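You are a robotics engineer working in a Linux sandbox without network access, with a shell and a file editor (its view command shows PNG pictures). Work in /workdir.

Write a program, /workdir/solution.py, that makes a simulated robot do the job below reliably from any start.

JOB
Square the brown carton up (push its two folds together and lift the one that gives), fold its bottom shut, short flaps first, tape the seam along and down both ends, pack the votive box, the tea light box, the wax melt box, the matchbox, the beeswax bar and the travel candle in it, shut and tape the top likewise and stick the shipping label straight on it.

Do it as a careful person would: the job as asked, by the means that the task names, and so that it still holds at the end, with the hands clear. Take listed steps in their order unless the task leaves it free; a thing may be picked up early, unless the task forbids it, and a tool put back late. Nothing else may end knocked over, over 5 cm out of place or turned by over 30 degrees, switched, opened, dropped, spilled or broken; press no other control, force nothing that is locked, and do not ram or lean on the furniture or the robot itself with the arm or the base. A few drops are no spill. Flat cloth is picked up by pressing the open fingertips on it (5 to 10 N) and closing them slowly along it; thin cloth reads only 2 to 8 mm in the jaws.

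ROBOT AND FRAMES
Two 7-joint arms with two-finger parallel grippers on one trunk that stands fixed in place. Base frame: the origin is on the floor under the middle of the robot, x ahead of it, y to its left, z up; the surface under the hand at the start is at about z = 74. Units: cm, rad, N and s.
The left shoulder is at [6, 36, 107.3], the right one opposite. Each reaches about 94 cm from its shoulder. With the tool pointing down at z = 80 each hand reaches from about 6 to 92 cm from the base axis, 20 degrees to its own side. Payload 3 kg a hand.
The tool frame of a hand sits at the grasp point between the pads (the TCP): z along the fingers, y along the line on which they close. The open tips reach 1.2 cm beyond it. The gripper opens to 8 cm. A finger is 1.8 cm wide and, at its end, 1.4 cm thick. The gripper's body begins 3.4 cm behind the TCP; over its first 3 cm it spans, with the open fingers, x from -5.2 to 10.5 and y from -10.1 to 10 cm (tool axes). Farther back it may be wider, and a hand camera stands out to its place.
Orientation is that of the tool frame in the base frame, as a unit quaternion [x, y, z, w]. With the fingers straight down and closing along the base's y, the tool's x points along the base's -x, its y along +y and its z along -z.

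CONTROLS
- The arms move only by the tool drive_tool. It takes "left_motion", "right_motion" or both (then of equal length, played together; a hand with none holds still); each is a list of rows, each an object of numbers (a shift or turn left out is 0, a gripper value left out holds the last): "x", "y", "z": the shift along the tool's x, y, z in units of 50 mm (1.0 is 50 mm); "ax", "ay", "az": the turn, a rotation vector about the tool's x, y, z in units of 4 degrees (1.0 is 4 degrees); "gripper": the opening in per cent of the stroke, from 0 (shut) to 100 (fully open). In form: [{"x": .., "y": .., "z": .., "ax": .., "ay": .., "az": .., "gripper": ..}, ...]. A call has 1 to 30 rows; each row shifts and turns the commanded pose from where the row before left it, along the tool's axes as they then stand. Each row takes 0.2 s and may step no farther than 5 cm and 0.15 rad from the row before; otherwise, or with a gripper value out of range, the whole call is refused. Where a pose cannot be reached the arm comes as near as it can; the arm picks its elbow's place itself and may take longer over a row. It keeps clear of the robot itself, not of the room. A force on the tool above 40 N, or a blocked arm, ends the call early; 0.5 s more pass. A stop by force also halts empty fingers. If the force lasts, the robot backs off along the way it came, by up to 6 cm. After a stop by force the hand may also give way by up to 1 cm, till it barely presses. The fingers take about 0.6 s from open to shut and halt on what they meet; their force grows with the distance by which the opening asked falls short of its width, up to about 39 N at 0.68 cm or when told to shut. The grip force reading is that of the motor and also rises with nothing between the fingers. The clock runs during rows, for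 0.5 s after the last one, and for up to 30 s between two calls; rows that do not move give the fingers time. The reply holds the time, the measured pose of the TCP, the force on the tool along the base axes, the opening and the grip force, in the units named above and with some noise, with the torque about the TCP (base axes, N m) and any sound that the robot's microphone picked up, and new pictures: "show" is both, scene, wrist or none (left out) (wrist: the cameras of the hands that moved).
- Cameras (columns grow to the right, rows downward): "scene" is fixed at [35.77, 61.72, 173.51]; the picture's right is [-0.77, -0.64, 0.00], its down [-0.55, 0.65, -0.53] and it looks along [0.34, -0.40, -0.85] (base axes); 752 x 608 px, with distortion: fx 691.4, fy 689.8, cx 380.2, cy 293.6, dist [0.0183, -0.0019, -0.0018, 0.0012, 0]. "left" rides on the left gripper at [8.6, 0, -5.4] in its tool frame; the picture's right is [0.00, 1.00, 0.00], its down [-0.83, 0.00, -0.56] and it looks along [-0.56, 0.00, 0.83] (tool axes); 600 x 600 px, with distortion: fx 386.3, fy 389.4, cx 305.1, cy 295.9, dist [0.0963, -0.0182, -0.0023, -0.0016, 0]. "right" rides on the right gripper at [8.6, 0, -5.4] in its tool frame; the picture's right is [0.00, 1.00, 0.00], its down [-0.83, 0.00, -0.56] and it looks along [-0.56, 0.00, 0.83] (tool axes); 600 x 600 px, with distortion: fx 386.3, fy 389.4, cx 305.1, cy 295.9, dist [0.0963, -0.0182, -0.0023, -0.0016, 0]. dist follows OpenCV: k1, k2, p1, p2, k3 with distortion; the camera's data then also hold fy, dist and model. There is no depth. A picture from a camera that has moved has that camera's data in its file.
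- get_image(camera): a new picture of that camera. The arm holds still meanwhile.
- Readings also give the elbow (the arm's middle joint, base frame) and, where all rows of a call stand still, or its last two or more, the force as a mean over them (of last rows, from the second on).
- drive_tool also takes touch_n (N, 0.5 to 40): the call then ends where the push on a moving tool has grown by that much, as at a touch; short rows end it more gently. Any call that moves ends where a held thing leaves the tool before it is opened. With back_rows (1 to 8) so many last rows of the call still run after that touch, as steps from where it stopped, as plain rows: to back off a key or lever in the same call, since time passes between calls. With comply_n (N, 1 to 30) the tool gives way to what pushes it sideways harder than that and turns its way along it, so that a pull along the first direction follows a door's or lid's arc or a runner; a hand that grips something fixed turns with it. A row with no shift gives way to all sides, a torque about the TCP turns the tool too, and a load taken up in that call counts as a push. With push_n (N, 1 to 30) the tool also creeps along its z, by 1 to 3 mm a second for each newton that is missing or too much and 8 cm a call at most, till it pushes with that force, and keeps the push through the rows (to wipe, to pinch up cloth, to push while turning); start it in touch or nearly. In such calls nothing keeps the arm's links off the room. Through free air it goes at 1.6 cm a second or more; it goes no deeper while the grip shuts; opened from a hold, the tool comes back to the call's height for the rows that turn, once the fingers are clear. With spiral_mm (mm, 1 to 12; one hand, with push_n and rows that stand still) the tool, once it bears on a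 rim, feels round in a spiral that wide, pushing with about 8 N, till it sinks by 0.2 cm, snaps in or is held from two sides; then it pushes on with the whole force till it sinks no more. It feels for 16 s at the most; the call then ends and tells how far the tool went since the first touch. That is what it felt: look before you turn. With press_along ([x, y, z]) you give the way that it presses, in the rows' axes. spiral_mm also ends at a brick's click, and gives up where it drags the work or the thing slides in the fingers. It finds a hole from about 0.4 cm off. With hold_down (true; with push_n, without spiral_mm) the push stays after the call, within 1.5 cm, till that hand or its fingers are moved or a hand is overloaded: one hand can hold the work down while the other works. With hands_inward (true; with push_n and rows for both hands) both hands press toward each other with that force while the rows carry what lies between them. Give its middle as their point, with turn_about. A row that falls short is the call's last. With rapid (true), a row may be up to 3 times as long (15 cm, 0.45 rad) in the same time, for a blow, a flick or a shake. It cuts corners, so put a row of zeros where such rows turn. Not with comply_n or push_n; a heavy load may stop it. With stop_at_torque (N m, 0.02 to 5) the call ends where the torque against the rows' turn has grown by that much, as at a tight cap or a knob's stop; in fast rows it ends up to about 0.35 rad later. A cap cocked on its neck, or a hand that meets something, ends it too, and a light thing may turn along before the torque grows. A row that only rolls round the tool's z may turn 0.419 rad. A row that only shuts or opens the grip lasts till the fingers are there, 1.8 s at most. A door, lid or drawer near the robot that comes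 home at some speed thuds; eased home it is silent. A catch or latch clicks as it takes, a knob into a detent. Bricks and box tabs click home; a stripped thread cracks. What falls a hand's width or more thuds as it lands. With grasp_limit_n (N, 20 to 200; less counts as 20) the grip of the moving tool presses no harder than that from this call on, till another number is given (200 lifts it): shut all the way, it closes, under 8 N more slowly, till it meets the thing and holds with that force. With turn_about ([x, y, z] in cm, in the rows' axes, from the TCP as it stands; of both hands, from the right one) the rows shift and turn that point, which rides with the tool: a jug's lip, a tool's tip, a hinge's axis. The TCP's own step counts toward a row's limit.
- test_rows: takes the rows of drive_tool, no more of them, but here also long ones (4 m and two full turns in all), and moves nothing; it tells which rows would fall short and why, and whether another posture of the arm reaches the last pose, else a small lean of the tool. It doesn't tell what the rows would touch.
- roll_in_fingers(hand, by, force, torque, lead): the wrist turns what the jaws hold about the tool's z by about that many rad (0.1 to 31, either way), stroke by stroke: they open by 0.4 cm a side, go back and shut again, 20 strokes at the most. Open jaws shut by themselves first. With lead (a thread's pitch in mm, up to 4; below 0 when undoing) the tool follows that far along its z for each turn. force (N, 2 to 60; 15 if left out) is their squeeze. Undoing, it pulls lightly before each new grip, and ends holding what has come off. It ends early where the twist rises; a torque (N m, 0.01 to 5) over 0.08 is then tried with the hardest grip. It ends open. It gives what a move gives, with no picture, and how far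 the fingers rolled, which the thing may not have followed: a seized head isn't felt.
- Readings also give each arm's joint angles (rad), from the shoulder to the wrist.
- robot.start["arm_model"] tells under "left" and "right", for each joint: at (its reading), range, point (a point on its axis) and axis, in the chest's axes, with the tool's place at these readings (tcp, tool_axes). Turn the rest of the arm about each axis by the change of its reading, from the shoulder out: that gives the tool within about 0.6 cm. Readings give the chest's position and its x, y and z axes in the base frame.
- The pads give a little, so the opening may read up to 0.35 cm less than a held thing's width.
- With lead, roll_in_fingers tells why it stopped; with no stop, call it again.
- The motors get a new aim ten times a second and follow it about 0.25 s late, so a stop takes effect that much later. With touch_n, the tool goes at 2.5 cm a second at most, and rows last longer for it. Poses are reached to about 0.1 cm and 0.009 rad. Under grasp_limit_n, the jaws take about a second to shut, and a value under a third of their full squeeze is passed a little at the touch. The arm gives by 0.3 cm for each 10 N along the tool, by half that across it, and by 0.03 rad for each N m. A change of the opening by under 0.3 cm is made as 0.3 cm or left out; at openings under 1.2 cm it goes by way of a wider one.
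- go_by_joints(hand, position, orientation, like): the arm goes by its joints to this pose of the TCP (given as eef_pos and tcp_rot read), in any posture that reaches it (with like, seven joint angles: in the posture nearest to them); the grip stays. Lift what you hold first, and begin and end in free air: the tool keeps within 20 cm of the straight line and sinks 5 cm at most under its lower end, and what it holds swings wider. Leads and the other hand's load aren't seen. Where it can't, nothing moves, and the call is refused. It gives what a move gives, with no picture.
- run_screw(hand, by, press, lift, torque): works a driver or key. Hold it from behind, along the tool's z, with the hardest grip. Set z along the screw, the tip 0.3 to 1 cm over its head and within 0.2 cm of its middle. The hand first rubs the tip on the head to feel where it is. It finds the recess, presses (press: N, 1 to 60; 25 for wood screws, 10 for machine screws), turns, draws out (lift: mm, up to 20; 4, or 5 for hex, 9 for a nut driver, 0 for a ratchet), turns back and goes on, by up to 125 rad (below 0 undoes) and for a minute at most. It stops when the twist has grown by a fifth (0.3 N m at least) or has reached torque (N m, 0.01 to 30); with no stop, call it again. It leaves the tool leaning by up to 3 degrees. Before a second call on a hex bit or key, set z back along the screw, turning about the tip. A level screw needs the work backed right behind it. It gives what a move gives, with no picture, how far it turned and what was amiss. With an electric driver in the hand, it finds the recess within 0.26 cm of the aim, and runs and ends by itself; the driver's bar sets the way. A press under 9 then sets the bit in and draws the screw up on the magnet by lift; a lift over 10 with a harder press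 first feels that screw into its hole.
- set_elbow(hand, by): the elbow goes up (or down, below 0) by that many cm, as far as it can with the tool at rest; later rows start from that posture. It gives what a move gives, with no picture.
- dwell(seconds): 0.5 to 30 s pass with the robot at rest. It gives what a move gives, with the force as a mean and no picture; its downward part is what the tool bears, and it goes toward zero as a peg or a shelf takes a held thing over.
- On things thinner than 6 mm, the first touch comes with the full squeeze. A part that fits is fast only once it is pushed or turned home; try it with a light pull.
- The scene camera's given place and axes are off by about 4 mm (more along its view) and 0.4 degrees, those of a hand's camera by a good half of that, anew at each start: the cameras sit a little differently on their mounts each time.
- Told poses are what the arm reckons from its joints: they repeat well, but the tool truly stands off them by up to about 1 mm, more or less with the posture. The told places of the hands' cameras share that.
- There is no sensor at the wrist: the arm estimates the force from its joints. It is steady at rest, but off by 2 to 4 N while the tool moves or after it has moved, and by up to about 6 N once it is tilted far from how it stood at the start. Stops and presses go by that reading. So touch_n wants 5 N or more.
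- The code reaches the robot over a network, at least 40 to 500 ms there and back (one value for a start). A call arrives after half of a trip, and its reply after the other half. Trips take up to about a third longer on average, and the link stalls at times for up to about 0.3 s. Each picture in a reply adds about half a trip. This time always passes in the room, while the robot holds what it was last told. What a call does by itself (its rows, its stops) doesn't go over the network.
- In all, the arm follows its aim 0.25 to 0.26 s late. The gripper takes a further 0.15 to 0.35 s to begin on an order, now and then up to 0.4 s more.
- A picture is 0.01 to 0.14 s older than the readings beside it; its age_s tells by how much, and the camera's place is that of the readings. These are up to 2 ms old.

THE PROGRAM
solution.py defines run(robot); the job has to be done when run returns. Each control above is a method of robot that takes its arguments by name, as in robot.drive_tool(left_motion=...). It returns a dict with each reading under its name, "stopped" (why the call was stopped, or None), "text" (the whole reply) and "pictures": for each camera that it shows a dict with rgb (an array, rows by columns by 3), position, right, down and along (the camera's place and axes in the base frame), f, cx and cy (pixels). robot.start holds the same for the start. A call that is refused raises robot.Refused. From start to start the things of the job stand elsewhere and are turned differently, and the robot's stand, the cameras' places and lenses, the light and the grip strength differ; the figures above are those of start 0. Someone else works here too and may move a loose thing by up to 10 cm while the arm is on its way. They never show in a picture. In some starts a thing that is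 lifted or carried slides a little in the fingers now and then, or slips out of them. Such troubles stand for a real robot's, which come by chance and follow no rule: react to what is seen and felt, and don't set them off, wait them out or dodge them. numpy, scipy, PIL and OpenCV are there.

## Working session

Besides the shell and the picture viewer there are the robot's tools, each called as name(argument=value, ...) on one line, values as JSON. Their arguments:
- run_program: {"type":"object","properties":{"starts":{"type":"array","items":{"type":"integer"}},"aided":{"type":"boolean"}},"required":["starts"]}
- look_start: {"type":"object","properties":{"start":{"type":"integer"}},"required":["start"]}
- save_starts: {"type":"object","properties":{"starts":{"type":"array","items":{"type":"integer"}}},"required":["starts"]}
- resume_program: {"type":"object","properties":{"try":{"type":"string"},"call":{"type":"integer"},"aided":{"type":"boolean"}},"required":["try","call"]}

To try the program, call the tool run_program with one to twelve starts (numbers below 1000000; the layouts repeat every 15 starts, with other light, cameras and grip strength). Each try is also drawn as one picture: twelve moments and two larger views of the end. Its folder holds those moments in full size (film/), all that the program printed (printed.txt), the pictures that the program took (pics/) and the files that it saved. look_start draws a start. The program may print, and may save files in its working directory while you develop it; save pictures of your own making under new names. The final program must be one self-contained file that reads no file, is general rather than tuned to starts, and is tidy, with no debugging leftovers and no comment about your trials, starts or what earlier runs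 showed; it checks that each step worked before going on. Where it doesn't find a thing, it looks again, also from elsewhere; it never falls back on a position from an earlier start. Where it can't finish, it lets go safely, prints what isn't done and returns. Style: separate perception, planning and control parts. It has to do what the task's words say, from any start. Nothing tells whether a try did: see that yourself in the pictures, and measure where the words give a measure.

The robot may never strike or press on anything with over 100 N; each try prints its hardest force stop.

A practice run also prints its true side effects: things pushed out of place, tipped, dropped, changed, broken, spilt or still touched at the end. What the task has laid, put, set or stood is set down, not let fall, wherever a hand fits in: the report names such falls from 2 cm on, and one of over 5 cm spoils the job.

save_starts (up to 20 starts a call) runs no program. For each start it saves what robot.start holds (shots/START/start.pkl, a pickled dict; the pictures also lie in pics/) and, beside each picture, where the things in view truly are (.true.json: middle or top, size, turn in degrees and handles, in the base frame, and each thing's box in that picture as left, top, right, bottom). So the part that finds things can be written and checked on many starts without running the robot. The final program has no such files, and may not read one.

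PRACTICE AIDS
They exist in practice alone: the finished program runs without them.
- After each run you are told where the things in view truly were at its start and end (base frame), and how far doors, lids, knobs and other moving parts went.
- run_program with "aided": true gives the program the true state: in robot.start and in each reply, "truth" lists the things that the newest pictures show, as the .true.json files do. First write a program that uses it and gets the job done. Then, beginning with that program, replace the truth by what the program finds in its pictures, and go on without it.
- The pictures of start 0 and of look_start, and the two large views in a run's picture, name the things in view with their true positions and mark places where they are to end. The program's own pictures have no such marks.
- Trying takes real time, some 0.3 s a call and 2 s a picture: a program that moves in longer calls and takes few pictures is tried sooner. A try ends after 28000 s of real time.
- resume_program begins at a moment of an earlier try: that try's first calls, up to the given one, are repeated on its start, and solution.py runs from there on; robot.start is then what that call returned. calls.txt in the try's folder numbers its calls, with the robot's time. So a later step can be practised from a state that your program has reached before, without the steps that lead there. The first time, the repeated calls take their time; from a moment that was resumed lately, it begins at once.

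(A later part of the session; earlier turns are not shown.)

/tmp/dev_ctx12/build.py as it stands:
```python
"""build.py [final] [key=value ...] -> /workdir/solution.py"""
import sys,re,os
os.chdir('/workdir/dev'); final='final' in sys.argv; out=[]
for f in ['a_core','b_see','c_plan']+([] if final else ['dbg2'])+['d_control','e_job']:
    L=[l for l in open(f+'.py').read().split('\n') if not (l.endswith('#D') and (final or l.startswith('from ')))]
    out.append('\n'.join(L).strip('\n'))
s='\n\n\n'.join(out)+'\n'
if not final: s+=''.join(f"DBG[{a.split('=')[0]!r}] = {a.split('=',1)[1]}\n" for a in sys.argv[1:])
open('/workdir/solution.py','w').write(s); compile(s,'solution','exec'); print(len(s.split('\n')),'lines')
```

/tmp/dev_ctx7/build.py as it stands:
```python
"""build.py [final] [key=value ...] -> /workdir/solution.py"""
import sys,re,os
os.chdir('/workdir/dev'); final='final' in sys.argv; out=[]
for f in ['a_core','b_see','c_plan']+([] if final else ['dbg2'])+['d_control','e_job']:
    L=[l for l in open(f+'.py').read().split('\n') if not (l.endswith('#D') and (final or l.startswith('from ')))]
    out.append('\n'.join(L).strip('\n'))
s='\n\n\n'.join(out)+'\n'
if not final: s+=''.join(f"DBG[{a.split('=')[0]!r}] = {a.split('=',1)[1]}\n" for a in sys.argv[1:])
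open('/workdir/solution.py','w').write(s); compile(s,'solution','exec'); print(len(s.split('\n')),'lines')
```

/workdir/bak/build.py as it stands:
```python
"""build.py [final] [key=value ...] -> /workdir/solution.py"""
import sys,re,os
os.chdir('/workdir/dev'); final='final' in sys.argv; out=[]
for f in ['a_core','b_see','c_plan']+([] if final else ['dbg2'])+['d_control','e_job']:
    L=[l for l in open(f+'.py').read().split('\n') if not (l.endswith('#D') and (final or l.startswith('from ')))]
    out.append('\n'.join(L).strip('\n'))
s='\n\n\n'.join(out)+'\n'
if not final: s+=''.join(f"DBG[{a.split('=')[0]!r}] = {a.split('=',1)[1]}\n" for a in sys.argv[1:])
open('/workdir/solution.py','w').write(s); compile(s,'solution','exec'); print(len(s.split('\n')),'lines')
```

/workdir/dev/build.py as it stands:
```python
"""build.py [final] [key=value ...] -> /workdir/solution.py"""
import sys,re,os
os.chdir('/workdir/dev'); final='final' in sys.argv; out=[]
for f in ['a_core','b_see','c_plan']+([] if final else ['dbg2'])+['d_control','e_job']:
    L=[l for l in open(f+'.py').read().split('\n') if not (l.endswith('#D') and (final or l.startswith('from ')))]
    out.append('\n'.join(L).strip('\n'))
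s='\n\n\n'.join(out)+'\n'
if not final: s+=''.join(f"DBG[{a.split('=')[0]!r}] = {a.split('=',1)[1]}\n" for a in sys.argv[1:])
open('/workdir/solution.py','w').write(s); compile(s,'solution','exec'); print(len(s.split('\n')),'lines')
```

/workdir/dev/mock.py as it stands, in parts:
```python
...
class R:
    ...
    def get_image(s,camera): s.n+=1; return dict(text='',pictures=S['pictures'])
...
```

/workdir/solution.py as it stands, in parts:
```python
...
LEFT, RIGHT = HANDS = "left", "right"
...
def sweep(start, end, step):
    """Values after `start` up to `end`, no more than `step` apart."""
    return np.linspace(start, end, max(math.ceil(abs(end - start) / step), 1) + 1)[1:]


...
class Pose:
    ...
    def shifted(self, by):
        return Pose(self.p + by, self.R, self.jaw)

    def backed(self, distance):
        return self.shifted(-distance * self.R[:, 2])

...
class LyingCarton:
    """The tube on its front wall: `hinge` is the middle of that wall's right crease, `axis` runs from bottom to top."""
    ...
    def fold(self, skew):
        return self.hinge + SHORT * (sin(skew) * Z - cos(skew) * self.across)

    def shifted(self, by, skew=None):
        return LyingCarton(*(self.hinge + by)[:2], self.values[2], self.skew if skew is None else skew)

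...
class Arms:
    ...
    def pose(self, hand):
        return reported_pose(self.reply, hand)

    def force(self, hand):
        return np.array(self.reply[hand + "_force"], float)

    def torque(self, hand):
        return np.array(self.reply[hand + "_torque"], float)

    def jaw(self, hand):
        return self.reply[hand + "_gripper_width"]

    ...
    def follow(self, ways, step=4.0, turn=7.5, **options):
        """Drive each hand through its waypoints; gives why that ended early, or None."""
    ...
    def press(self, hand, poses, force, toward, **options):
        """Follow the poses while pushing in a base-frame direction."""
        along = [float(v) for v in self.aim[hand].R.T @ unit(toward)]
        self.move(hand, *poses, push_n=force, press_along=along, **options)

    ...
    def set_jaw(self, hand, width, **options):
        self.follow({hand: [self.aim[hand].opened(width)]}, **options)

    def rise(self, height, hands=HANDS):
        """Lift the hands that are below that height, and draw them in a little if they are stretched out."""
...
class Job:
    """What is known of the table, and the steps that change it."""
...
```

```bash
cd /workdir/runs; ls 103_start0/pics | head -40 | tr '\n' ' '; cd ../dev; python - <<'EOF'
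import cv2,numpy as np,glob
d='/workdir/runs/103_start0/'
a=cv2.imread(d+'film/02_40s.png'); print(a.shape)
fs=sorted(glob.glob(d+'pics/*.png'))
print([f.split('/')[-1] for f in fs[:14]])
ims=[a[:608,:752]]+[cv2.resize(cv2.imread(f),(608,608)) for f in fs if f.split('/')[-1][:3] in ('019','020')]
cv2.imwrite('m.png',np.hstack(ims))
EOF
grep -n "def LyingCarton\|class LyingCarton" -A42 a_core.py; grep -n "def hand_boxes" -A10 a_core.py
```

```text
000_left.json 000_left.png 000_right.json 000_right.png 000_scene.json 000_scene.png 002_right.json 002_right.png 004_right.json 004_right.png 009_left.json 009_left.png 011_left.json 011_left.png 014_left.json 014_left.png 016_left.json 016_left.png 019_right.json 019_right.png 023_left.json 023_left.png 024_right.json 024_right.png 042_left.json 042_left.png 046_right.json 046_right.png 048_left.json 048_left.png 051_right.json 051_right.png 054_left.json 054_left.png 056_right.json 056_right.png 059_left.json 059_left.png 061_right.json 061_right.png (400, 640, 3)
['000_left.png', '000_right.png', '000_scene.png', '002_right.png', '004_right.png', '009_left.png', '011_left.png', '014_left.png', '016_left.png', '019_right.png', '023_left.png', '024_right.png', '042_left.png', '046_right.png']
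205:class LyingCarton:
206-    """The tube on its front wall: `hinge` is the middle of that wall's right crease, `axis` runs from bottom to top."""
207-
208-    def __init__(self, x, y, yaw, skew):
209-        self.values, self.skew = [x, y, yaw, skew], skew
210-        self.hinge, self.axis, self.across = np.array([x, y, TABLE + CARD]), heading(yaw), heading(yaw + 90)
211-
212-    def fold(self, skew):
213-        return self.hinge + SHORT * (sin(skew) * Z - cos(skew) * self.across)
214-
215-    def shifted(self, by, skew=None):
216-        return LyingCarton(*(self.hinge + by)[:2], self.values[2], self.skew if skew is None else skew)
217-
218-    @property
219-    def middle(self):
220-        return (self.hinge + self.fold(self.skew) + LONG * self.across) / 2
221-
222-    def parts(self):
223-        frame = Pose(self.middle, np.column_stack([-self.across, Z, -self.axis]))
224-        return [frame.carry(part) for part in tube_parts(self.skew, [0] * 4, [0] * 4)]
225-
226-
227-class StandingCarton:
228-    """The tube on end, either on its open top flaps or on its shut bottom; x runs along the seam, away from the robot."""
229-
230-    def __init__(self, upright, x, y, yaw, skew, *flaps):
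231-        self.upright, self.values, self.skew, self.flaps = upright, [x, y, yaw, skew, *flaps], skew, np.array(flaps)
232-        self.rim = Pose.level(x, y, TABLE + DEPTH + (0 if upright else FLAP), yaw)
233-        self.top, self.floor = self.rim.shifted(CARD * Z), self.rim.at_height(TABLE + 0.4)
234-
235-    def with_flaps(self, short, long):
236-        return StandingCarton(self.upright, *self.values[:4], short, long, short, long)
237-
238-    def parts(self):
239-        frame = self.rim.shifted(-DEPTH / 2 * Z)
240-        return [frame.carry(part) for part in tube_parts(self.skew, self.flaps, [90 * self.upright] * 4)]
241-
242-
243-TEA, VOTIVE, CANDLE = "tea light box", "votive box", "travel candle"
244-WAX, MATCHES, BEESWAX = "wax melt box", "matchbox", "beeswax bar"
245-SIZE = {TEA: (8.2, 4.2, 3.4), VOTIVE: (4.8, 4.8, 4.2), CANDLE: (5.5, 5.5, 3.7),
246-        WAX: (8.5, 5.0, 2.8), MATCHES: (5.8, 3.8, 1.8), BEESWAX: (6.6, 3.0, 2.2)}
247-
176:def hand_boxes(jaw):
177-    """Lower and upper corners of the gripper's parts in the tool frame: body, motor, camera and fingers."""
178-    half = jaw / 2
179-    fingers = np.array([[-0.9, half, -2.4, 0.9, half + 1.4, TIP], [-1.05, half, -3.4, 1.05, half + 2.6, -1.6]])
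180-    return np.vstack([[[-2.9, -10.2, -11, 2.9, 10.2, -3.4], [-5.2, -1.5, -8.2, -2.5, 1.5, -4.5], [7.6, -1.4, -8.4, 11.1, 1.4, -5.1]],
181-                      fingers, fingers[:, [0, 4, 2, 3, 1, 5]] * [1, -1, 1, 1, -1, 1]]).reshape(-1, 2, 3)
182-
183-
184-# The carton: inner lengths of its walls, width of its flaps, thickness of its card.
185-LONG, SHORT, DEPTH, FLAP, CARD = 22.0, 16.0, 10.2, 8.0, 0.35
186-FAR_FLAP, LEFT_FLAP, NEAR_FLAP, RIGHT_FLAP = range(4)Traceback (most recent call last):
  File "<stdin>", line 7, in <module>
    return _nx.concatenate(arrs, 1, dtype=dtype, casting=casting)
           ~~~~~~~~~~~~~~~^^^^^^^^^^^^^^^^^^^^^^^^^^^^^^^^^^^^^^^
ValueError: all the input array dimensions except for the concatenation axis must match exactly, but along dimension 0, the array at index 0 has size 400 and the array at index 1 has size 608
```

View /workdir/dev/m.png

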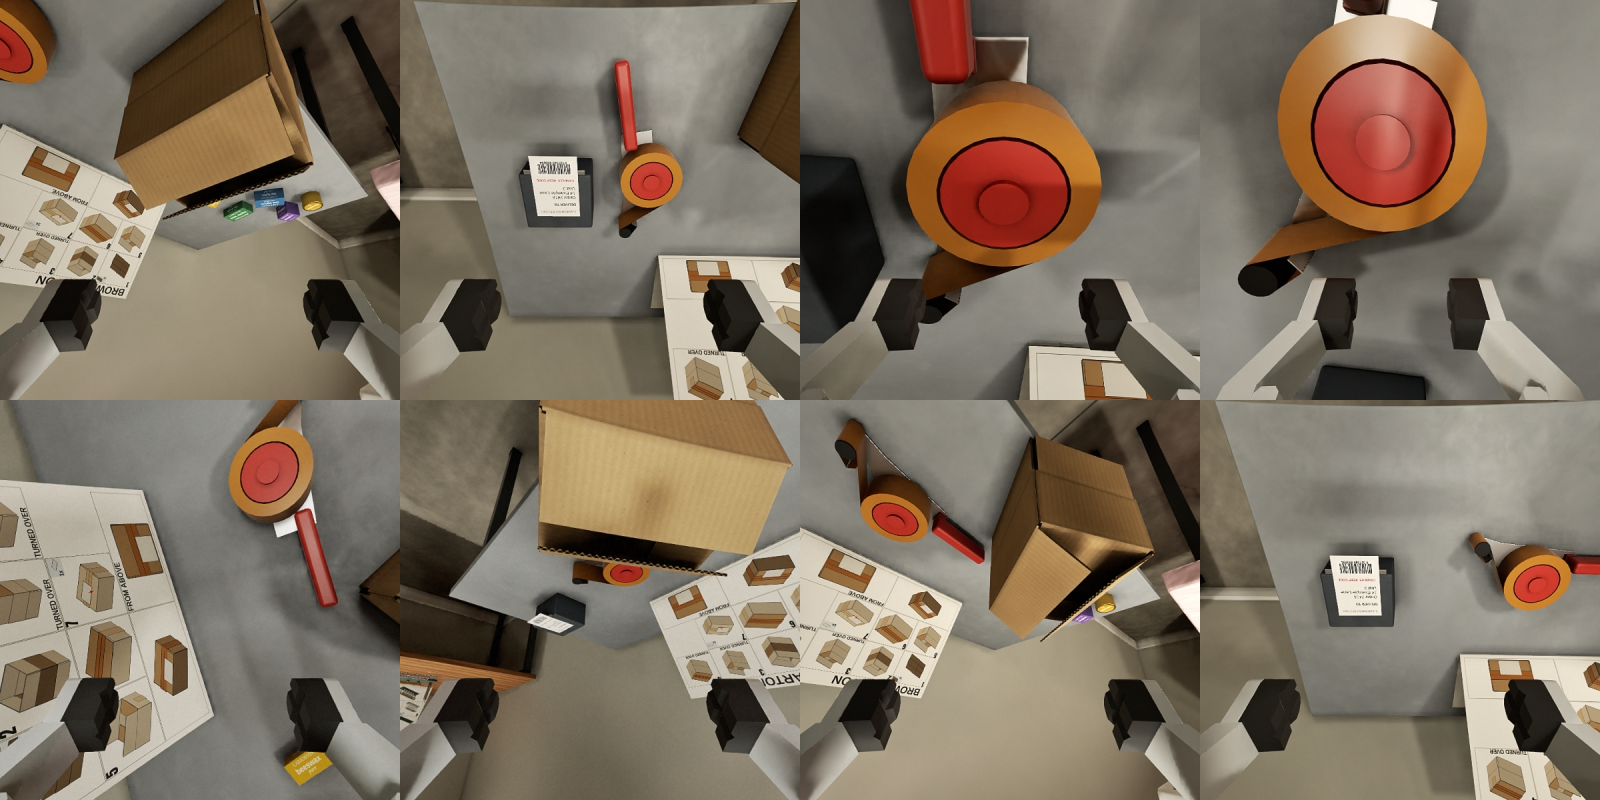

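```bash
cd /workdir/dev; python build.py; cat >> ../solution.py <<'EOF'
def run(robot):
    job=Job(robot); arms=job.arms
    def st(t):
        print(t,*[f"{h[0]}{arms.pose(h).p.round(1)}F{arms.force(h).round()}T{arms.torque(h).round(1)}" for h in HANDS])
    across=arms.aim[LEFT].R[:,0]; print(across.round(2)); st('start')
    c=LyingCarton(0,0,math.degrees(math.atan2(across[1],across[0]))-90,2)
    robot.get_image(camera='scene'); robot.get_image(camera='right'); robot.get_image(camera='left')
    for a,b in ((8.5,14.5),(14.5,22)):
        way = [arms.aim[RIGHT].shifted(c.fold(s) - c.fold(a)) for s in sweep(a,b,2)]
        try: arms.press(RIGHT, way, 16, across)
        except Failed as why: print(why)
        st(b)
        robot.get_image(camera='scene'); robot.get_image(camera='right'); robot.get_image(camera='left')
EOF
```

```text
2402 lines
```

resume_program(try="103_start0", call=25)

```text
start 0: the program ran to its end; ended at 45 s after 11 calls; force stops 0; side effects: pc carton right is still touched; pc carton left is still touched; picture: runs/104_start0/film.png
truly, at the start (base frame, cm): brown carton middle [65.7, 14.7, 74.2], turned -67.0 degrees; votive box middle [60.0, 33.2, 76.1], turned 134.0 degrees; brown carton inside top [61.6, 12.9, 82.3], turned -67.0 degrees; tea light box middle [83.7, 56.4, 75.7], turned -113.0 degrees; wax melt box middle [70.6, 45.7, 75.4], turned 22.0 degrees; matchbox middle [72.3, 35.0, 74.9], turned -101.0 degrees; beeswax bar middle [84.7, 29.0, 75.1], turned 24.0 degrees; travel candle middle [54.7, 49.6, 75.8], turned 47.0 degrees; shipping label middle [84.8, -36.6, 81.5], turned -86.0 degrees; brown carton back bottom flap middle [63.5, -3.6, 75.1], turned to 0.0 degrees (shut 90.0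, open 0.0); brown carton back wall middle [72.0, 0.0, 75.1], turned to 178.0 degrees (shut 90.0, open 0.0); brown carton front bottom flap middle [57.3, 11.1, 74.2], turned to 0.0 degrees (shut 90.0, open 0.0); brown carton left bottom flap middle [56.5, 14.0, 74.8], turned to 0.0 degrees (shut 90.0, open 0.0); brown carton back top flap middle [80.4, 3.5, 75.1], turned to 0.0 degrees (shut 90.0, open 0.0); brown carton left wall middle [64.5, 17.4, 74.8], turned to 2.0 degrees (shut 90.0, open 0.0); red tape gun middle [80.3, -19.6, 76.9], turned -4.0 degrees
truly, at the end (base frame, cm): brown carton middle [65.3, 15.5, 74.2], turned -67.0 degrees; votive box middle [60.0, 33.2, 76.1], turned 134.0 degrees; brown carton inside top [61.2, 13.8, 82.3], turned -67.0 degrees; tea light box middle [83.7, 56.4, 75.7], turned -113.0 degrees; wax melt box middle [70.6, 45.7, 75.4], turned 22.0 degrees; matchbox middle [72.3, 35.0, 74.9], turned -101.0 degrees; beeswax bar middle [84.7, 29.0, 75.1], turned 24.0 degrees; travel candle middle [54.7, 49.6, 75.8], turned 47.0 degrees; brown carton left wall middle [63.8, 19.1, 78.0], turned to 25.3 degrees (shut 90.0, open 0.0); brown carton right wall middle [72.5, -1.3, 77.6], turned to 25.3 degrees (shut 90.0, open 0.0); brown carton back wall middle [71.0, 2.2, 81.4], turned to 154.7 degrees (shut 90.0, open 0.0); brown carton left top flap middle [71.8, 22.5, 78.0], turned to 0.0 degrees (shut 90.0, open 0.0); brown carton right top flap middle [80.5, 2.1, 77.6], turned to -0.0 degrees (shut 90.0, open 0.0); brown carton left bottom flap middle [55.7, 15.6, 78.0], turned to 0.0 degrees (shut 90.0, open 0.0); brown carton right bottom flap middle [64.4, -4.7, 77.6], turned to -0.0 degrees (shut 90.0, open 0.0); red tape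 gun middle [80.3, -19.6, 76.9], turned -4.0 degrees
truly, parts that move: brown carton back bottom flap turns from 90 (shut) to 0 (open) degrees: 0 at the start, 0 to 0 on the way, 0 at the end; brown carton back wall turns from 90 (shut) to 0 (open) degrees: 178 at the start, 154.7 to 178 on the way, 154.7 at the end; brown carton front bottom flap turns from 90 (shut) to 0 (open) degrees: 0 at the start, 0 to 0 on the way, 0 at the end; brown carton left bottom flap turns from 90 (shut) to 0 (open) degrees: 0 at the start, 0 to 0 on the way, 0 at the end; brown carton back top flap turns from 90 (shut) to 0 (open) degrees: 0 at the start, 0 to 0 on the way, 0 at the end; brown carton left wall turns from 90 (shut) to 0 (open) degrees: 2 at the start, 2 to 25.3 on the way, 25.3 at the end; brown carton left top flap turns from 90 (shut) to 0 (open) degrees: 0 at the start, 0 to 0 on the way, 0 at the end; brown carton front top flap turns from 90 (shut) to 0 (open) degrees: 0 at the start, 0 to 0 on the way, 0 at the end
[-0.4   0.92  0.01]
start l[60.6 27.3 75.3]F[-11.  26.   9.]T[ 0.2  0.  -0.1] r[76.  -9.2 77.4]F[ 12. -26.   2.]T[-0.4  0.1 -0. ]
14.5 l[60.7 26.9 75.3]F[-8. 21.  8.]T[ 0.1  0.  -0.1] r[76.  -9.2 79. ]F[  9. -19.   3.]T[-0.2  0.1 -0.1]
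22 l[60.8 26.6 75.3]F[-5. 13.  6.]T[ 0.1  0.1 -0.1] r[75.9 -8.7 81.1]F[  7. -12.   5.]T[-0.1  0.1  0.2]
```

```bash
cd /workdir/dev; python build.py; cat >> ../solution.py <<'EOF'
def run(robot):
    job=Job(robot); arms=job.arms
    def st(t):
        print(t,*[f"{h[0]}{arms.pose(h).p.round(1)}F{arms.force(h).round()}T{arms.torque(h).round(1)}" for h in HANDS])
    print(robot.start['stopped']); st('start')
    def pics(): robot.get_image(camera='scene'); robot.get_image(camera='right')
    pics()
    for hand in HANDS:
        arms.set_jaw(hand, min(arms.jaw(hand) + 1.5, 8)); st('jaw'); 
        arms.follow({hand: [arms.aim[hand].backed(4)]}, step=1); st('back'); pics()
    for z in (92,100,108): arms.rise(z); st(z); pics()
EOF
```

```text
2402 lines
```

resume_program(try="103_start0", call=26)

```text
start 0: the program ran to its end; ended at 55 s after 19 calls; force stops 1, the hardest at 40 N; side effects: pc carton is still touched; pc carton right is still touched; pc carton back is still touched; pc carton left is still touched; picture: runs/105_start0/film.png
truly, at the start (base frame, cm): brown carton middle [65.7, 14.7, 74.2], turned -67.0 degrees; votive box middle [60.0, 33.2, 76.1], turned 134.0 degrees; brown carton inside top [61.6, 12.9, 82.3], turned -67.0 degrees; tea light box middle [83.7, 56.4, 75.7], turned -113.0 degrees; wax melt box middle [70.6, 45.7, 75.4], turned 22.0 degrees; matchbox middle [72.3, 35.0, 74.9], turned -101.0 degrees; beeswax bar middle [84.7, 29.0, 75.1], turned 24.0 degrees; travel candle middle [54.7, 49.6, 75.8], turned 47.0 degrees; shipping label middle [84.8, -36.6, 81.5], turned -86.0 degrees; brown carton back bottom flap middle [63.5, -3.6, 75.1], turned to 0.0 degrees (shut 90.0, open 0.0); brown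 carton back wall middle [72.0, 0.0, 75.1], turned to 178.0 degrees (shut 90.0, open 0.0); brown carton front bottom flap middle [57.3, 11.1, 74.2], turned to 0.0 degrees (shut 90.0, open 0.0); brown carton left bottom flap middle [56.5, 14.0, 74.8], turned to 0.0 degrees (shut 90.0, open 0.0); brown carton back top flap middle [80.4, 3.5, 75.1], turned to 0.0 degrees (shut 90.0, open 0.0); brown carton left wall middle [64.5, 17.4, 74.8], turned to 2.0 degrees (shut 90.0, open 0.0); red tape gun middle [80.3, -19.6, 76.9], turned -4.0 degrees
truly, at the end (base frame, cm): brown carton middle [64.7, 15.8, 104.9], turned -69.0 degrees; votive box middle [60.0, 33.2, 76.1], turned 134.0 degrees; tea light box middle [83.7, 56.4, 75.7], turned -113.0 degrees; wax melt box middle [70.6, 45.7, 75.4], turned 22.0 degrees; matchbox middle [72.3, 35.0, 74.9], turned -101.0 degrees; beeswax bar middle [84.7, 29.0, 75.1], turned 24.0 degrees; travel candle middle [54.7, 49.6, 75.8], turned 47.0 degrees; shipping label middle [84.8, -36.6, 81.5], turned -86.0 degrees; brown carton left wall middle [63.6, 18.8, 109.3], turned to 25.4 degrees (shut 90.0, open 0.0); brown carton right wall middle [71.2, -1.6, 105.4], turned to 25.4 degrees (shut 90.0, open 0.0); brown carton back wall middle [70.1, 1.4, 109.8], turned to 154.6 degrees (shut 90.0, open 0.0); brown carton left top flap middle [71.8, 21.9, 109.2], turned to 0.0 degrees (shut 90.0, open 0.0); brown carton right top flap middle [79.4, 1.5, 105.4], turned to -0.0 degrees (shut 90.0, open 0.0); brown carton left bottom flap middle [55.4, 15.8, 109.3], turned to 0.0 degrees (shut 90.0, open 0.0); brown carton right bottom flap middle [63.0, -4.7, 105.4], turned to -0.0 degrees (shut 90.0, open 0.0); brown carton back top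 flap middle [78.7, 4.6, 109.7], turned to 0.0 degrees (shut 90.0, open 0.0)
truly, parts that move: brown carton back bottom flap turns from 90 (shut) to 0 (open) degrees: 0 at the start, 0 to 0 on the way, 0 at the end; brown carton back wall turns from 90 (shut) to 0 (open) degrees: 178 at the start, 154.6 to 178 on the way, 154.6 at the end; brown carton front bottom flap turns from 90 (shut) to 0 (open) degrees: 0 at the start, 0 to 0 on the way, 0 at the end; brown carton left bottom flap turns from 90 (shut) to 0 (open) degrees: 0 at the start, 0 to 0 on the way, 0 at the end; brown carton back top flap turns from 90 (shut) to 0 (open) degrees: 0 at the start, 0 to 0 on the way, 0 at the end; brown carton left wall turns from 90 (shut) to 0 (open) degrees: 2 at the start, 2 to 25.4 on the way, 25.4 at the end; brown carton right wall turns from 90 (shut) to 0 (open) degrees: 9.7 at the start, 9.7 to 25.4 on the way, 25.4 at the end; brown carton left top flap turns from 90 (shut) to 0 (open) degrees: 0 at the start, 0 to 0 on the way, 0 at the end
stopped in row 7 (left hand): the force on the tool passed its limit at 40 N (the readings are from after the stop); the commanded pose is now the measured one
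start l[60.6 26.8 75.3]F[-2.  4.  2.]T[ 0.1 -0.1 -0.2] r[75.9 -8.9 80.6]F[ 2. -3.  0.]T[-0.2  0.  -0. ]
jaw l[60.7 26.8 75.3]F[-2.  3.  2.]T[ 0.1 -0.1 -0.2] r[75.9 -8.9 80.6]F[ 2. -3. -0.]T[-0.2  0.  -0. ]
back l[60.6 26.9 79.1]F[-3.  6. -0.]T[ 0.1 -0.  -0.2] r[76.  -9.1 80.6]F[ 2. -4. -1.]T[-0.4 -0.   0. ]
jaw l[60.7 26.9 79.2]F[-3.  5.  0.]T[ 0.1 -0.  -0.2] r[76.  -9.1 80.5]F[ 2. -4. -1.]T[-0.4 -0.   0.1]
back l[60.7 26.8 79.2]F[-2.  4. -0.]T[ 0.1 -0.1 -0.2] r[75.9 -8.9 84.6]F[ 1. -2.  1.]T[-0.2  0.1  0. ]
92 l[60.7 26.9 91.8]F[-0.  4. -1.]T[ 0.1  0.2 -0.3] r[76.  -9.1 91.9]F[ 3. -4. -0.]T[-0.2  0.1 -0.1]
100 l[60.7 26.9 99.8]F[-1.  5. -1.]T[-0.   0.2 -0.2] r[76.  -9.  99.8]F[ 3. -5. -1.]T[-0.1  0.1 -0. ]
108 l[ 60.7  27.  107.8]F[-2.  4. -2.]T[ 0.1  0.1 -0.2] r[ 74.7  -9.6 107.9]F[ 2. -4.  0.]T[-0.3 -0.  -0.1]
```

```bash
cd /workdir/dev; cat tv.py; sed -n 1,50p dbg2.py; sed -n 250,308p b_see.py
```

```text
import sys,pickle,glob
from b_see import *
from tsee import overlay
def load(run,n):
    f=glob.glob(f'/workdir/runs/{run}*/v{n:03d}*.pkl')[0]; r,h,w=pickle.load(open(f,'rb')); return View(r,h,w),r
def tru(r):
    T=r.get('truth') or []; return {t['name']:t for t in (T['things'] if isinstance(T,dict) else T)}
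def show(ims,cols=4,w=330):
    ims=[cv2.resize(i,(w,w),interpolation=cv2.INTER_AREA) for i in ims]; ims+=[ims[0]*0]*(-len(ims)%cols)
    cv2.imwrite('/workdir/dev/m.png',np.vstack([np.hstack(ims[i:i+cols]) for i in range(0,len(ims),cols)]))
def loadpic(run,name,white=None):
    import json
    f=glob.glob(f'/workdir/runs/{run}*/pics/{name}.json')[0]; d=json.load(open(f)); hand=name.split('_')[1]
    d['rgb']=cv2.imread(f[:-4]+'png')[...,::-1]
    R=np.column_stack([d[k] for k in ('right','down','along')]); Rc=np.array([[0,1,0],[-.83,0,-.56],[-.56,0,.83]]).T
    Rt=Rotation.from_matrix(R@Rc.T); p=np.array(d['position'])-Rt.apply([8.6,0,-5.4]); r={'pictures':{hand:d}}
    for h in HANDS: r.update({h+'_eef_pos':p if h==hand else [0,0,300],h+'_tcp_rot':Rt.as_quat(),h+'_gripper_width':8,h+'_elbow':np.array([0,0,320])})
    return View(r,hand,white)
import os, pickle, sys, traceback
from c_plan import *  #D
DBG = dict(calls=0, shots=[], truth={}, resume=None, until=None, line=[], n=0, abort=False)
def say(s, end='; '):
    with open('log.txt', 'a') as f: f.write(s + end)
def count(control):
    DBG['calls'] += 1
    if DBG['calls'] > 1200: raise SystemExit
def where(): return '<'.join(f'{t.name}' for t in reversed(traceback.extract_stack()[-7:-2]) if t.name not in ('follow','drive','move','shift','press','travel','swing','persist','run','<module>'))
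def note(arms, why):
    if 'changed by as much' not in str(why): say(f"!{DBG['calls']} {where()}: {str(why)[:130]}")
def rep(a, tag=''):
    say(tag + ' ' + ' '.join((f"{h[0].upper()}{a.pose(h).p.round(1).tolist()}" if not tag else '') + f"F{a.force(h).round().astype(int).tolist()}w{a.jaw(h):.1f}" for h in HANDS).replace(', ', ','))
def tlog(t, tag):
    a = t.arms; r = t.roller()
    if r[0] > 12.8 and not a.sounds or tag is None: return
    say(f"{r[0]:.1f},{r[2]:.1f}T{a.torque(RIGHT)@t.e2:.1f}F{a.force(RIGHT)[2]:.0f}" + (f"w{a.jaw(RIGHT):.1f}" if abs(a.jaw(RIGHT)-2.2) > 0.1 else '') + ''.join(s[0] for s in a.sounds), end=' ')
def keep(reply, hand, view):
    T = reply.get('truth') or []
    T = {t['name']: t for t in (T['things'] if isinstance(T, dict) else T)}
    DBG['shots'] = DBG['shots'][-1:] + [T]; DBG['n'] = DBG['calls']
    pickle.dump((dict(reply), hand, view.white), open(f"v{DBG['calls']:03d}{hand[0]}.pkl", 'wb'))
def cmp_flat(name, pose, q):
    t = DBG['shots'][-1].get(name); n = name.split()[-1 if name[0] in 'rs' else 0][:3]
    if pose is None: return say(f"{n}@{DBG['n']} unseen")
    if not t: return say(f"{n} q{q:.2f}") if 0 < q < 0.7 else None
    e = (pose.p - t['centre'])[:2]; a = 0 if name == CANDLE else wrap(pose.yaw - t['yaw'], 90)
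    if np.abs(e).max() > 0.45 or abs(a) > 3: say(f"{n} e{e[0]:.1f},{e[1]:.1f},{a:.0f}" + (f" q{q:.2f}" if q else ''))
def cmp_carton(c, q, views):
    T = {}
    for s in DBG['shots'][-len(views):]: T.update(s)
    o = f"C@{DBG['n']} q{q:.2f} " + ','.join(f'{v:.1f}' if i < 2 else f'{v:.0f}' for i, v in enumerate(c.values))
    try:
        t = T['brown carton']; w = [s['now'] for n, s in T.items() if n.endswith(('left wall', 'right wall'))]
        th = w[0] if w else 180 - T['brown carton back wall']['now']
        if isinstance(c, LyingCarton):
            e = c.hinge + 11 * c.across - t['centre']; o += f" e{e[0]:.1f},{e[1]:.1f},{wrap(c.values[2]-t['yaw']-90):.0f},{c.skew-th:.0f}"
        else:
            e1 = heading(wrap(t['yaw'], 180)); f = np.array(t['centre']); e2 = np.cross(Z, e1)
            n = np.sign((c.rim.p - f) @ e2); e = c.rim.p - (f + n * e2 * (0.2 + 8 * sin(th)) + heading(t['yaw']) * 8 * cos(th))
            o += f" e{e[0]:.1f},{e[1]:.1f},{wrap(c.values[2]-t['yaw'],180):.0f} th{th:.0f} " 
        if np.abs(e[:2]).max() < 0.45 and q > 0.7: o = f"C{DBG['n']} " + (f"{c.values[0]:.0f},{c.values[1]:.0f},{c.values[2]:.0f} s{th:.0f}")
    except Exception: pass
    say(o)
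def failed(job):
    e = sys.exc_info()[1]; say(f"\nFAILED@{DBG['calls']} {str(e)[:70]} " + ' '.join([f'{t.name}:{t.lineno}' for t in traceback.extract_tb(e.__traceback__)][1:-1])); rep(job.arms)
    if DBG['abort']: raise SystemExit
def see_packed(job, name):
    t = DBG['shots'][-1].get(name)
    if t and (abs(job.carton.floor.local(t['centre'])[0]) > 0.9 or t['tilt'] > 3 or abs(job.carton.floor.local(t['centre'])[1] - (-3.5 if name == TEA else SLOTS[name][0])) > 0.5): say(f"in {job.carton.floor.local(t['centre']).round(1).tolist()} y{wrap(t['yaw']-job.carton.floor.yaw-90,90):.0f} t{t['tilt']}".replace(', ', ','))
def shows_good(view, name, pose):
    """Whether the good's colour shows where it would be at this pose. Glare may hide most of it."""
    patch = view.draw([pose.carry(good_shape(name))]) & ~view.hidden
    return (view.colour(name) & patch).sum() > 0.05 * patch.sum()


def good_masks(view, name, hidden):
    """Patches of a good's colour, with the print and the glare on them filled in."""
    low, high = COLOUR[name][:2]
    strong = grown(grown(view.colour(name), -1), 1) & ~view.hidden & ~hidden
    pale = (view.hue > low - 8) & (view.hue < high + 8) & (view.saturation > 0.1) & (view.saturation < 0.35) & (view.value > 1.15)
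    for outline in blobs(grown(grown(strong | pale | (view.saturation < 0.12) & (view.value > 1.55), 2), -2)):
        mask = view.fill([outline])
        if (mask & strong).sum() > 0.15 * mask.sum():
            yield mask


def fit_good(view, name, covers, known=None):
    """The best fit of the good to each patch of its colour, as (pose, quality); `covers` may hide it.

    A patch that is cut off fits in several ways, so the way that the good is `known` to stand is tried first.
    """
    shape, hidden, found = good_shape(name), view.draw(covers), []

    def model(values):
        return [Pose.level(*values[:2], TABLE, values[2]).carry(shape)]

    def rated(sighting, *guess):
        values, share = fit(model, guess, [3, 3, 90], [sighting], (1.0, 0.5, 0.25, 0.12))
        return sighting.overlap(model(values)) * (1 + share) / 2, *values

    for mask in good_masks(view, name, hidden):
        x, y, _ = view.middle(mask, TABLE + SIZE[name][2] / 2)
        if not (48 < x < 100 and -62 < y < 80 and 0.3 < mask.sum() / (view.draw(model([x, y, 0])).sum() + 1) < 2):
            continue
        sighting = Sighting(view, mask, hidden)
        fits = [rated(sighting, *known.p[:2], known.yaw)] if known and math.dist(known.p[:2], (x, y)) < 4 else []
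        if not fits or fits[0][0] < 0.8:
            fits += [rated(sighting, x, y, yaw) for yaw in {CANDLE: [0], VOTIVE: [0, 45]}.get(name, [0, 60, 120])]
        quality, x, y, yaw = max(fits)
        found.append((Pose.level(x, y, TABLE, yaw), quality * sighting.in_sight(*model([x, y, yaw]))))
    return found


def find_goods(view, names, covers, known, aside=()):
    """The goods that stand on the table in this view; those `aside` may be cut off, so only a clear fit counts for them.

    Two of the goods share a colour, so each patch goes to the better fit.
    """
    places = [(quality, name, pose) for name in names for pose, quality in fit_good(view, name, covers, known.get(name))
              if quality > (0.75 if name in aside else 0.62)]
    found = {}
    for _, name, pose in sorted(places, key=lambda place: -place[0]):
        if name not in found and all(np.linalg.norm(pose.p - other.p) > 2.8 for other in found.values()):
            found[name] = pose
    return found


def fit_gun(view, guess=None, covers=()):
```

```bash
cd /workdir/dev; sed -n 262,384p d_control.py; sed -n 567,629p d_control.py
```

```text
    arms.move(RIGHT, *arc(137, 110, -high), *arc(110, 95, -0.2 - high))
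    arms.shift(RIGHT, Z - 2 * across, step=0.4)
    arms.shift(RIGHT, 5 * Z)


def stand_up(arms, carton, station, confirm):
    """Pinch the upper bottom flap of the lying tube, let the tube hang from it, and stand it on its top flaps."""
    axis, across, e1, e2 = carton.axis, carton.across, station.R[:, 0], station.R[:, 1]
    crease = carton.fold(carton.skew) + LONG / 2 * across + CARD / 2 * Z - DEPTH / 2 * axis
    pinch = Pose(crease - (FLAP - 1.8) * axis, tool_axes(axis, -across), 5)
    arms.swing({RIGHT: [pinch.shifted(14 * Z - 9 * axis), pinch.shifted(-6 * axis)]})
    confirm()
    arms.move(RIGHT, pinch, step=1.5)
    arms.set_jaw(RIGHT, 0)
    arms.shift(RIGHT, 16 * Z, step=2)
    crease = station.at(-SHORT / 2 * cos(carton.skew), -SHORT / 2, FLAP + DEPTH)
    stood = Pose(crease + (FLAP - 1.8) * Z - CARD / 2 * e2, tool_axes(-Z, -e1))
    hanging = stood.turned(e1, 3, crease)
    arms.move(RIGHT, Pose(arms.aim[RIGHT].p, tool_axes(-Z, -across)), hanging.shifted(7.5 * Z), step=2, turn=6)
    arms.move(RIGHT, hanging.shifted(0.1 * Z), stood, step=0.8, turn=3)
    arms.set_jaw(RIGHT, 4)
    arms.shift(RIGHT, 8 * Z)


def fold_short_flaps(arms, carton, confirm):
    """Bend both short flaps far in, so that they stay nearly shut."""
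    rim, (e1, e2, _) = carton.rim, carton.rim.R.T
    first = {LEFT: carton.flaps[FAR_FLAP] - 18, RIGHT: carton.flaps[NEAR_FLAP] - 18}

    def touch(hand, angle):
        end, tilt, yaw = (1, 14 * ramp(angle, 20, 90) - 2, 35) if hand == LEFT else (-1, 38, 30)
        R = rot(e2, end * tilt) @ tool_axes(-Z, end * (cos(yaw) * e2 + sin(yaw) * e1))
        return on_flap(rim.at(end * LONG / 2, -end * 0.8, -0.4), -end * e1, R, max(angle, first[hand]), 5.4 - ramp(angle, 10, 70))

    ready, start = {hand: touch(hand, first[hand]) for hand in HANDS}, min(first.values())
    aside = {LEFT: 18 * e2 - 3 * e1, RIGHT: -18 * e2}
    arms.swing({hand: [pose.shifted(8 * Z + aside[hand]), pose.shifted(6 * Z)] for hand, pose in ready.items()})
    confirm()
    arms.drive({hand: [pose] for hand, pose in ready.items()}, step=2)
    arms.drive({hand: [touch(hand, angle) for angle in (*sweep(start, 135, 5), *sweep(135, 55, 6))] for hand in HANDS})
    arms.drive({LEFT: [arms.aim[LEFT].shifted(12 * Z - 2 * e1)], RIGHT: [arms.aim[RIGHT].shifted(12 * Z - 12 * e1)]})


def shut_long_flaps(arms, carton, confirm):
    """Shut the long flaps and leave the left hand holding both down.

    They would jam on the corners of the short flaps, so the left hand keeps those flat till the right flap is over them.
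    """
    rim, (e1, e2, _) = carton.rim, carton.rim.R.T
    left, right = carton.flaps[[LEFT_FLAP, RIGHT_FLAP]]
    hold = Pose.placing([0, 0, TIP], rim.at(0, 3.6, -0.3), rot(e1, -4) @ tool_axes(-Z, e2), 8)
    pinch = Pose(rim.at(-LONG / 2 + 0.7, -SHORT / 2 - CARD / 2, 6), tool_axes(e1, Z))

    def rolled(angle):
        return pinch.turned(e1, -angle, rim.at(0, -SHORT / 2, 0))

    def straddle(angle, reach=4.2):
        out = -(reach if angle > 0 else FLAP) * sin(angle)
        touch = rim.at(-2, SHORT / 2 + CARD * cos(angle) + out, reach * cos(angle) + CARD * sin(angle))
        return Pose.placing([0, 0, TIP], touch - 4 * e2, rot(e2, 18) @ tool_axes(-Z, -e1), 8)

    first = rolled(right).opened(4.5)
    arms.swing({LEFT: [hold.shifted(15 * Z)], RIGHT: [first.shifted(-9 * e1 + 10 * Z - 6 * e2), first.shifted(-7 * e1 + 3 * Z)]})
    confirm()
    if max(left, right) < 22:
        arms.move(LEFT, hold.shifted(4 * Z), hold, step=1.5)
    arms.move(RIGHT, first.shifted(-5 * e1), first, step=2)
    arms.set_jaw(RIGHT, 0)
    arms.move(RIGHT, *map(rolled, sweep(right, 50, 5)))
    ready = straddle(left).shifted(1.8 * e2)
    arms.move(LEFT, hold.shifted(12 * Z), ready.shifted(8 * Z))
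    arms.move(RIGHT, *map(rolled, sweep(50, 73, 5)))
    arms.move(LEFT, ready, step=2)
    arms.move(LEFT, *map(straddle, sweep(left - 5, 72, 5)))
    arms.set_jaw(RIGHT, 1.6)
    arms.shift(RIGHT, -6 * e1, step=1.5)
    arms.move(LEFT, *map(straddle, (78, 85, 90)))
    level = Pose(arms.aim[RIGHT].p - 12 * e2 + 4 * Z, pinch.R)
    arms.move(RIGHT, level, Pose(level.p + 4 * e1 - 12 * e2 + 6 * Z, rot(e2, -40) @ tool_axes(-Z, -e2)))
    leaning = arms.aim[LEFT]
    arms.press(LEFT, [leaning.turned(e2, tilt - 18, leaning.at(0, 0, TIP)).shifted(0.9 * (abs(sin(tilt)) - sin(18)) * Z)
                      for tilt in sweep(18, -29, 4)], 12, -Z)
    arms.press(LEFT, [arms.aim[LEFT]] * 8, 25, -Z, hold_down=True)


def hold_seam(arms, top):
    """Hold down long flaps that already lie shut."""
    e1, e2, _ = top.R.T
    hold = Pose.placing([0, 0, TIP], top.at(-2, 0, 0.2), rot(e2, -29) @ tool_axes(-Z, -e1), 8)
    arms.swing({LEFT: [hold.shifted(15 * Z), hold.shifted(3 * Z)]})
    arms.move(LEFT, hold, step=0.7)
    arms.press(LEFT, [arms.aim[LEFT]] * 8, 25, -Z, hold_down=True)


def hold_left_flap(arms, top):
    """Take the left hand off the seam and hold the carton down beside it."""
    e1, e2, _ = top.R.T
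    side = Pose.placing([0.9, 0, TIP], top.at(0, 6.3, 0), rot(e1, -35) @ tool_axes(-Z, e2), 8)
    lifted = arms.aim[LEFT].shifted(4 * Z)
    arms.move(LEFT, lifted, step=0.7)
    arms.travel({LEFT: [lifted.shifted(14 * e2 + 2 * Z), side.shifted(10 * e2 + 6 * Z), side.shifted(3 * Z)]})
    arms.move(LEFT, side.shifted(0.2 * Z), step=0.7)
    arms.press(LEFT, [arms.aim[LEFT]] * 8, 22, -Z, hold_down=True)


def renew_hold(arms):
    """An overload of either hand ends the left hand's push on the carton."""
    if arms.force(LEFT)[2] < 14:
        say("renew")  #D
        arms.press(LEFT, [arms.aim[LEFT]] * 8, 23, -Z, hold_down=True)


class Taping:
    """One strip from the gun in the right hand: up the far wall, along the seam toward the robot, down the near wall.

    The gun rips as tape pays out and snaps as it is cut. It twists in the jaws if pressed hard, so its pressure is
    set by how far the hand is told into the card, and it passes both corners with room to spare.
    """

    END, TAIL = LONG / 2 + CARD, 5.0
    START = END + ROLLER_RADIUS + 2.5, -TAIL - 0.2, 87

    def __init__(self, arms, top):

    Fingertips hold only where they lie nearly flat on the wall; a hand that is pitched down more merely backs it.
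    """
    depth, half = 8.4, SHORT / 2 + CARD
    start, end = carton.top.shifted(-(depth + 0.15) * Z), station.shifted((depth - 0.1) * Z)

    def hands(axle, roll, left_pitch, right_pitch, play=-0.6):
        e1, e2, upper = axle.R[:, 0], axle.R[:, 1], 0.9 * Z
        left, right = tool_axes(-e2, Z), rot(e2, roll) @ tool_axes(e2, -Z)
        return {hand: Pose.placing(upper @ R + [0, 0, TIP], axle.p + SIDE[hand] * (half + play) * e2 + upper, rot(e1, SIDE[hand] * pitch) @ R, jaw)
                for hand, R, pitch, jaw in ((LEFT, left, left_pitch, 0), (RIGHT, right, right_pitch, 8))}

    def ways(*stages):
        return {hand: [hands(*stage)[hand] for stage in stages] for hand in HANDS}

    for hand in HANDS:
        arms.jump(hand, Pose(start.at(-2, 23 * SIDE[hand], 24), DOWN if hand == LEFT else tool_axes(-Z, -Y)))
    arms.travel({hand: [pose.shifted(14 * Z), pose.shifted(5 * Z)] for hand, pose in hands(start, 0, 8, 42, 4).items()})
    confirm()
    arms.travel(ways((start, 0, 8, 42, 3)))
    arms.drive(ways((start, 0, 8, 42)), step=0.5)
    up, over = start.at_height(TABLE + 23), end.at_height(TABLE + 23)
    arms.drive(ways((up, 0, 8, 42)), step=1.5)
    arms.drive(ways(*[(up, 0, 8, pitch) for pitch in sweep(42, 0, 4)], *[(up, 0, pitch, 0) for pitch in sweep(8, 25, 4)]))
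    arms.drive(ways(*[(between(up, over, roll / 180), roll, 25, 0) for roll in sweep(0, 180, 5)], (over, 180, 25, 4), (over, 180, 25, 9)))
    arms.drive(ways((end.shifted(2 * Z), 180, 25, 9)), step=1.5)
    arms.drive(ways((end, 180, 25, 9)), step=0.4)
    arms.drive(ways((end, 180, 25, 9, 3)), step=0.6)
    arms.drive(ways((end.shifted(26 * Z), 180, 25, 25, 12)))


def flare_long_flaps(arms, carton, confirm):
    """Bend the long flaps far out, so that they stay clear of the hand that packs."""
    rim, (e1, e2, _) = carton.rim, carton.rim.R.T
    first = {LEFT: -max(carton.flaps[LEFT_FLAP], 3) - 10, RIGHT: -max(carton.flaps[RIGHT_FLAP], 3) - 10}

    def touch(hand, bend):
        side = SIDE[hand]
        R = rot(e1, -side * 15) @ tool_axes(-Z, side * e2)
        return on_flap(rim.at(0, side * (SHORT / 2 + CARD), 0), side * e2, R, max(bend, first[hand]), 6)

    ready = {hand: touch(hand, first[hand]) for hand in HANDS}
    arms.swing({hand: [pose.shifted(12 * Z + 8 * SIDE[hand] * e2), pose.shifted(5 * Z)] for hand, pose in ready.items()})
    confirm()
    arms.drive({hand: [pose] for hand, pose in ready.items()}, step=1.5)
    arms.drive({hand: [touch(hand, bend) for bend in (*sweep(min(first.values()), 115, 5), *sweep(115, 50, 6))] for hand in HANDS})
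    arms.drive({hand: [arms.aim[hand].shifted(10 * Z)] for hand in HANDS})


def holds(arms, name):
    return arms.jaw(LEFT) > min(SIZE[name]) - 0.5 and arms.grip_force(LEFT) > 5


def grasp_good(arms, name, grasp):
    """Close on the good from the hover, and lift it off the table."""
    arms.move(LEFT, grasp.backed(5), step=1.5)
    arms.ease(LEFT, grasp, 0.7)
    arms.set_jaw(LEFT, 0, grasp_limit_n=20)
    if not holds(arms, name) or arms.jaw(LEFT) > grasp.jaw - 0.5:
        raise Failed(f"the fingers did not close on the {name}")
    arms.shift(LEFT, 3 * Z + unit(SHOULDER[LEFT] - grasp.p), step=1)
```

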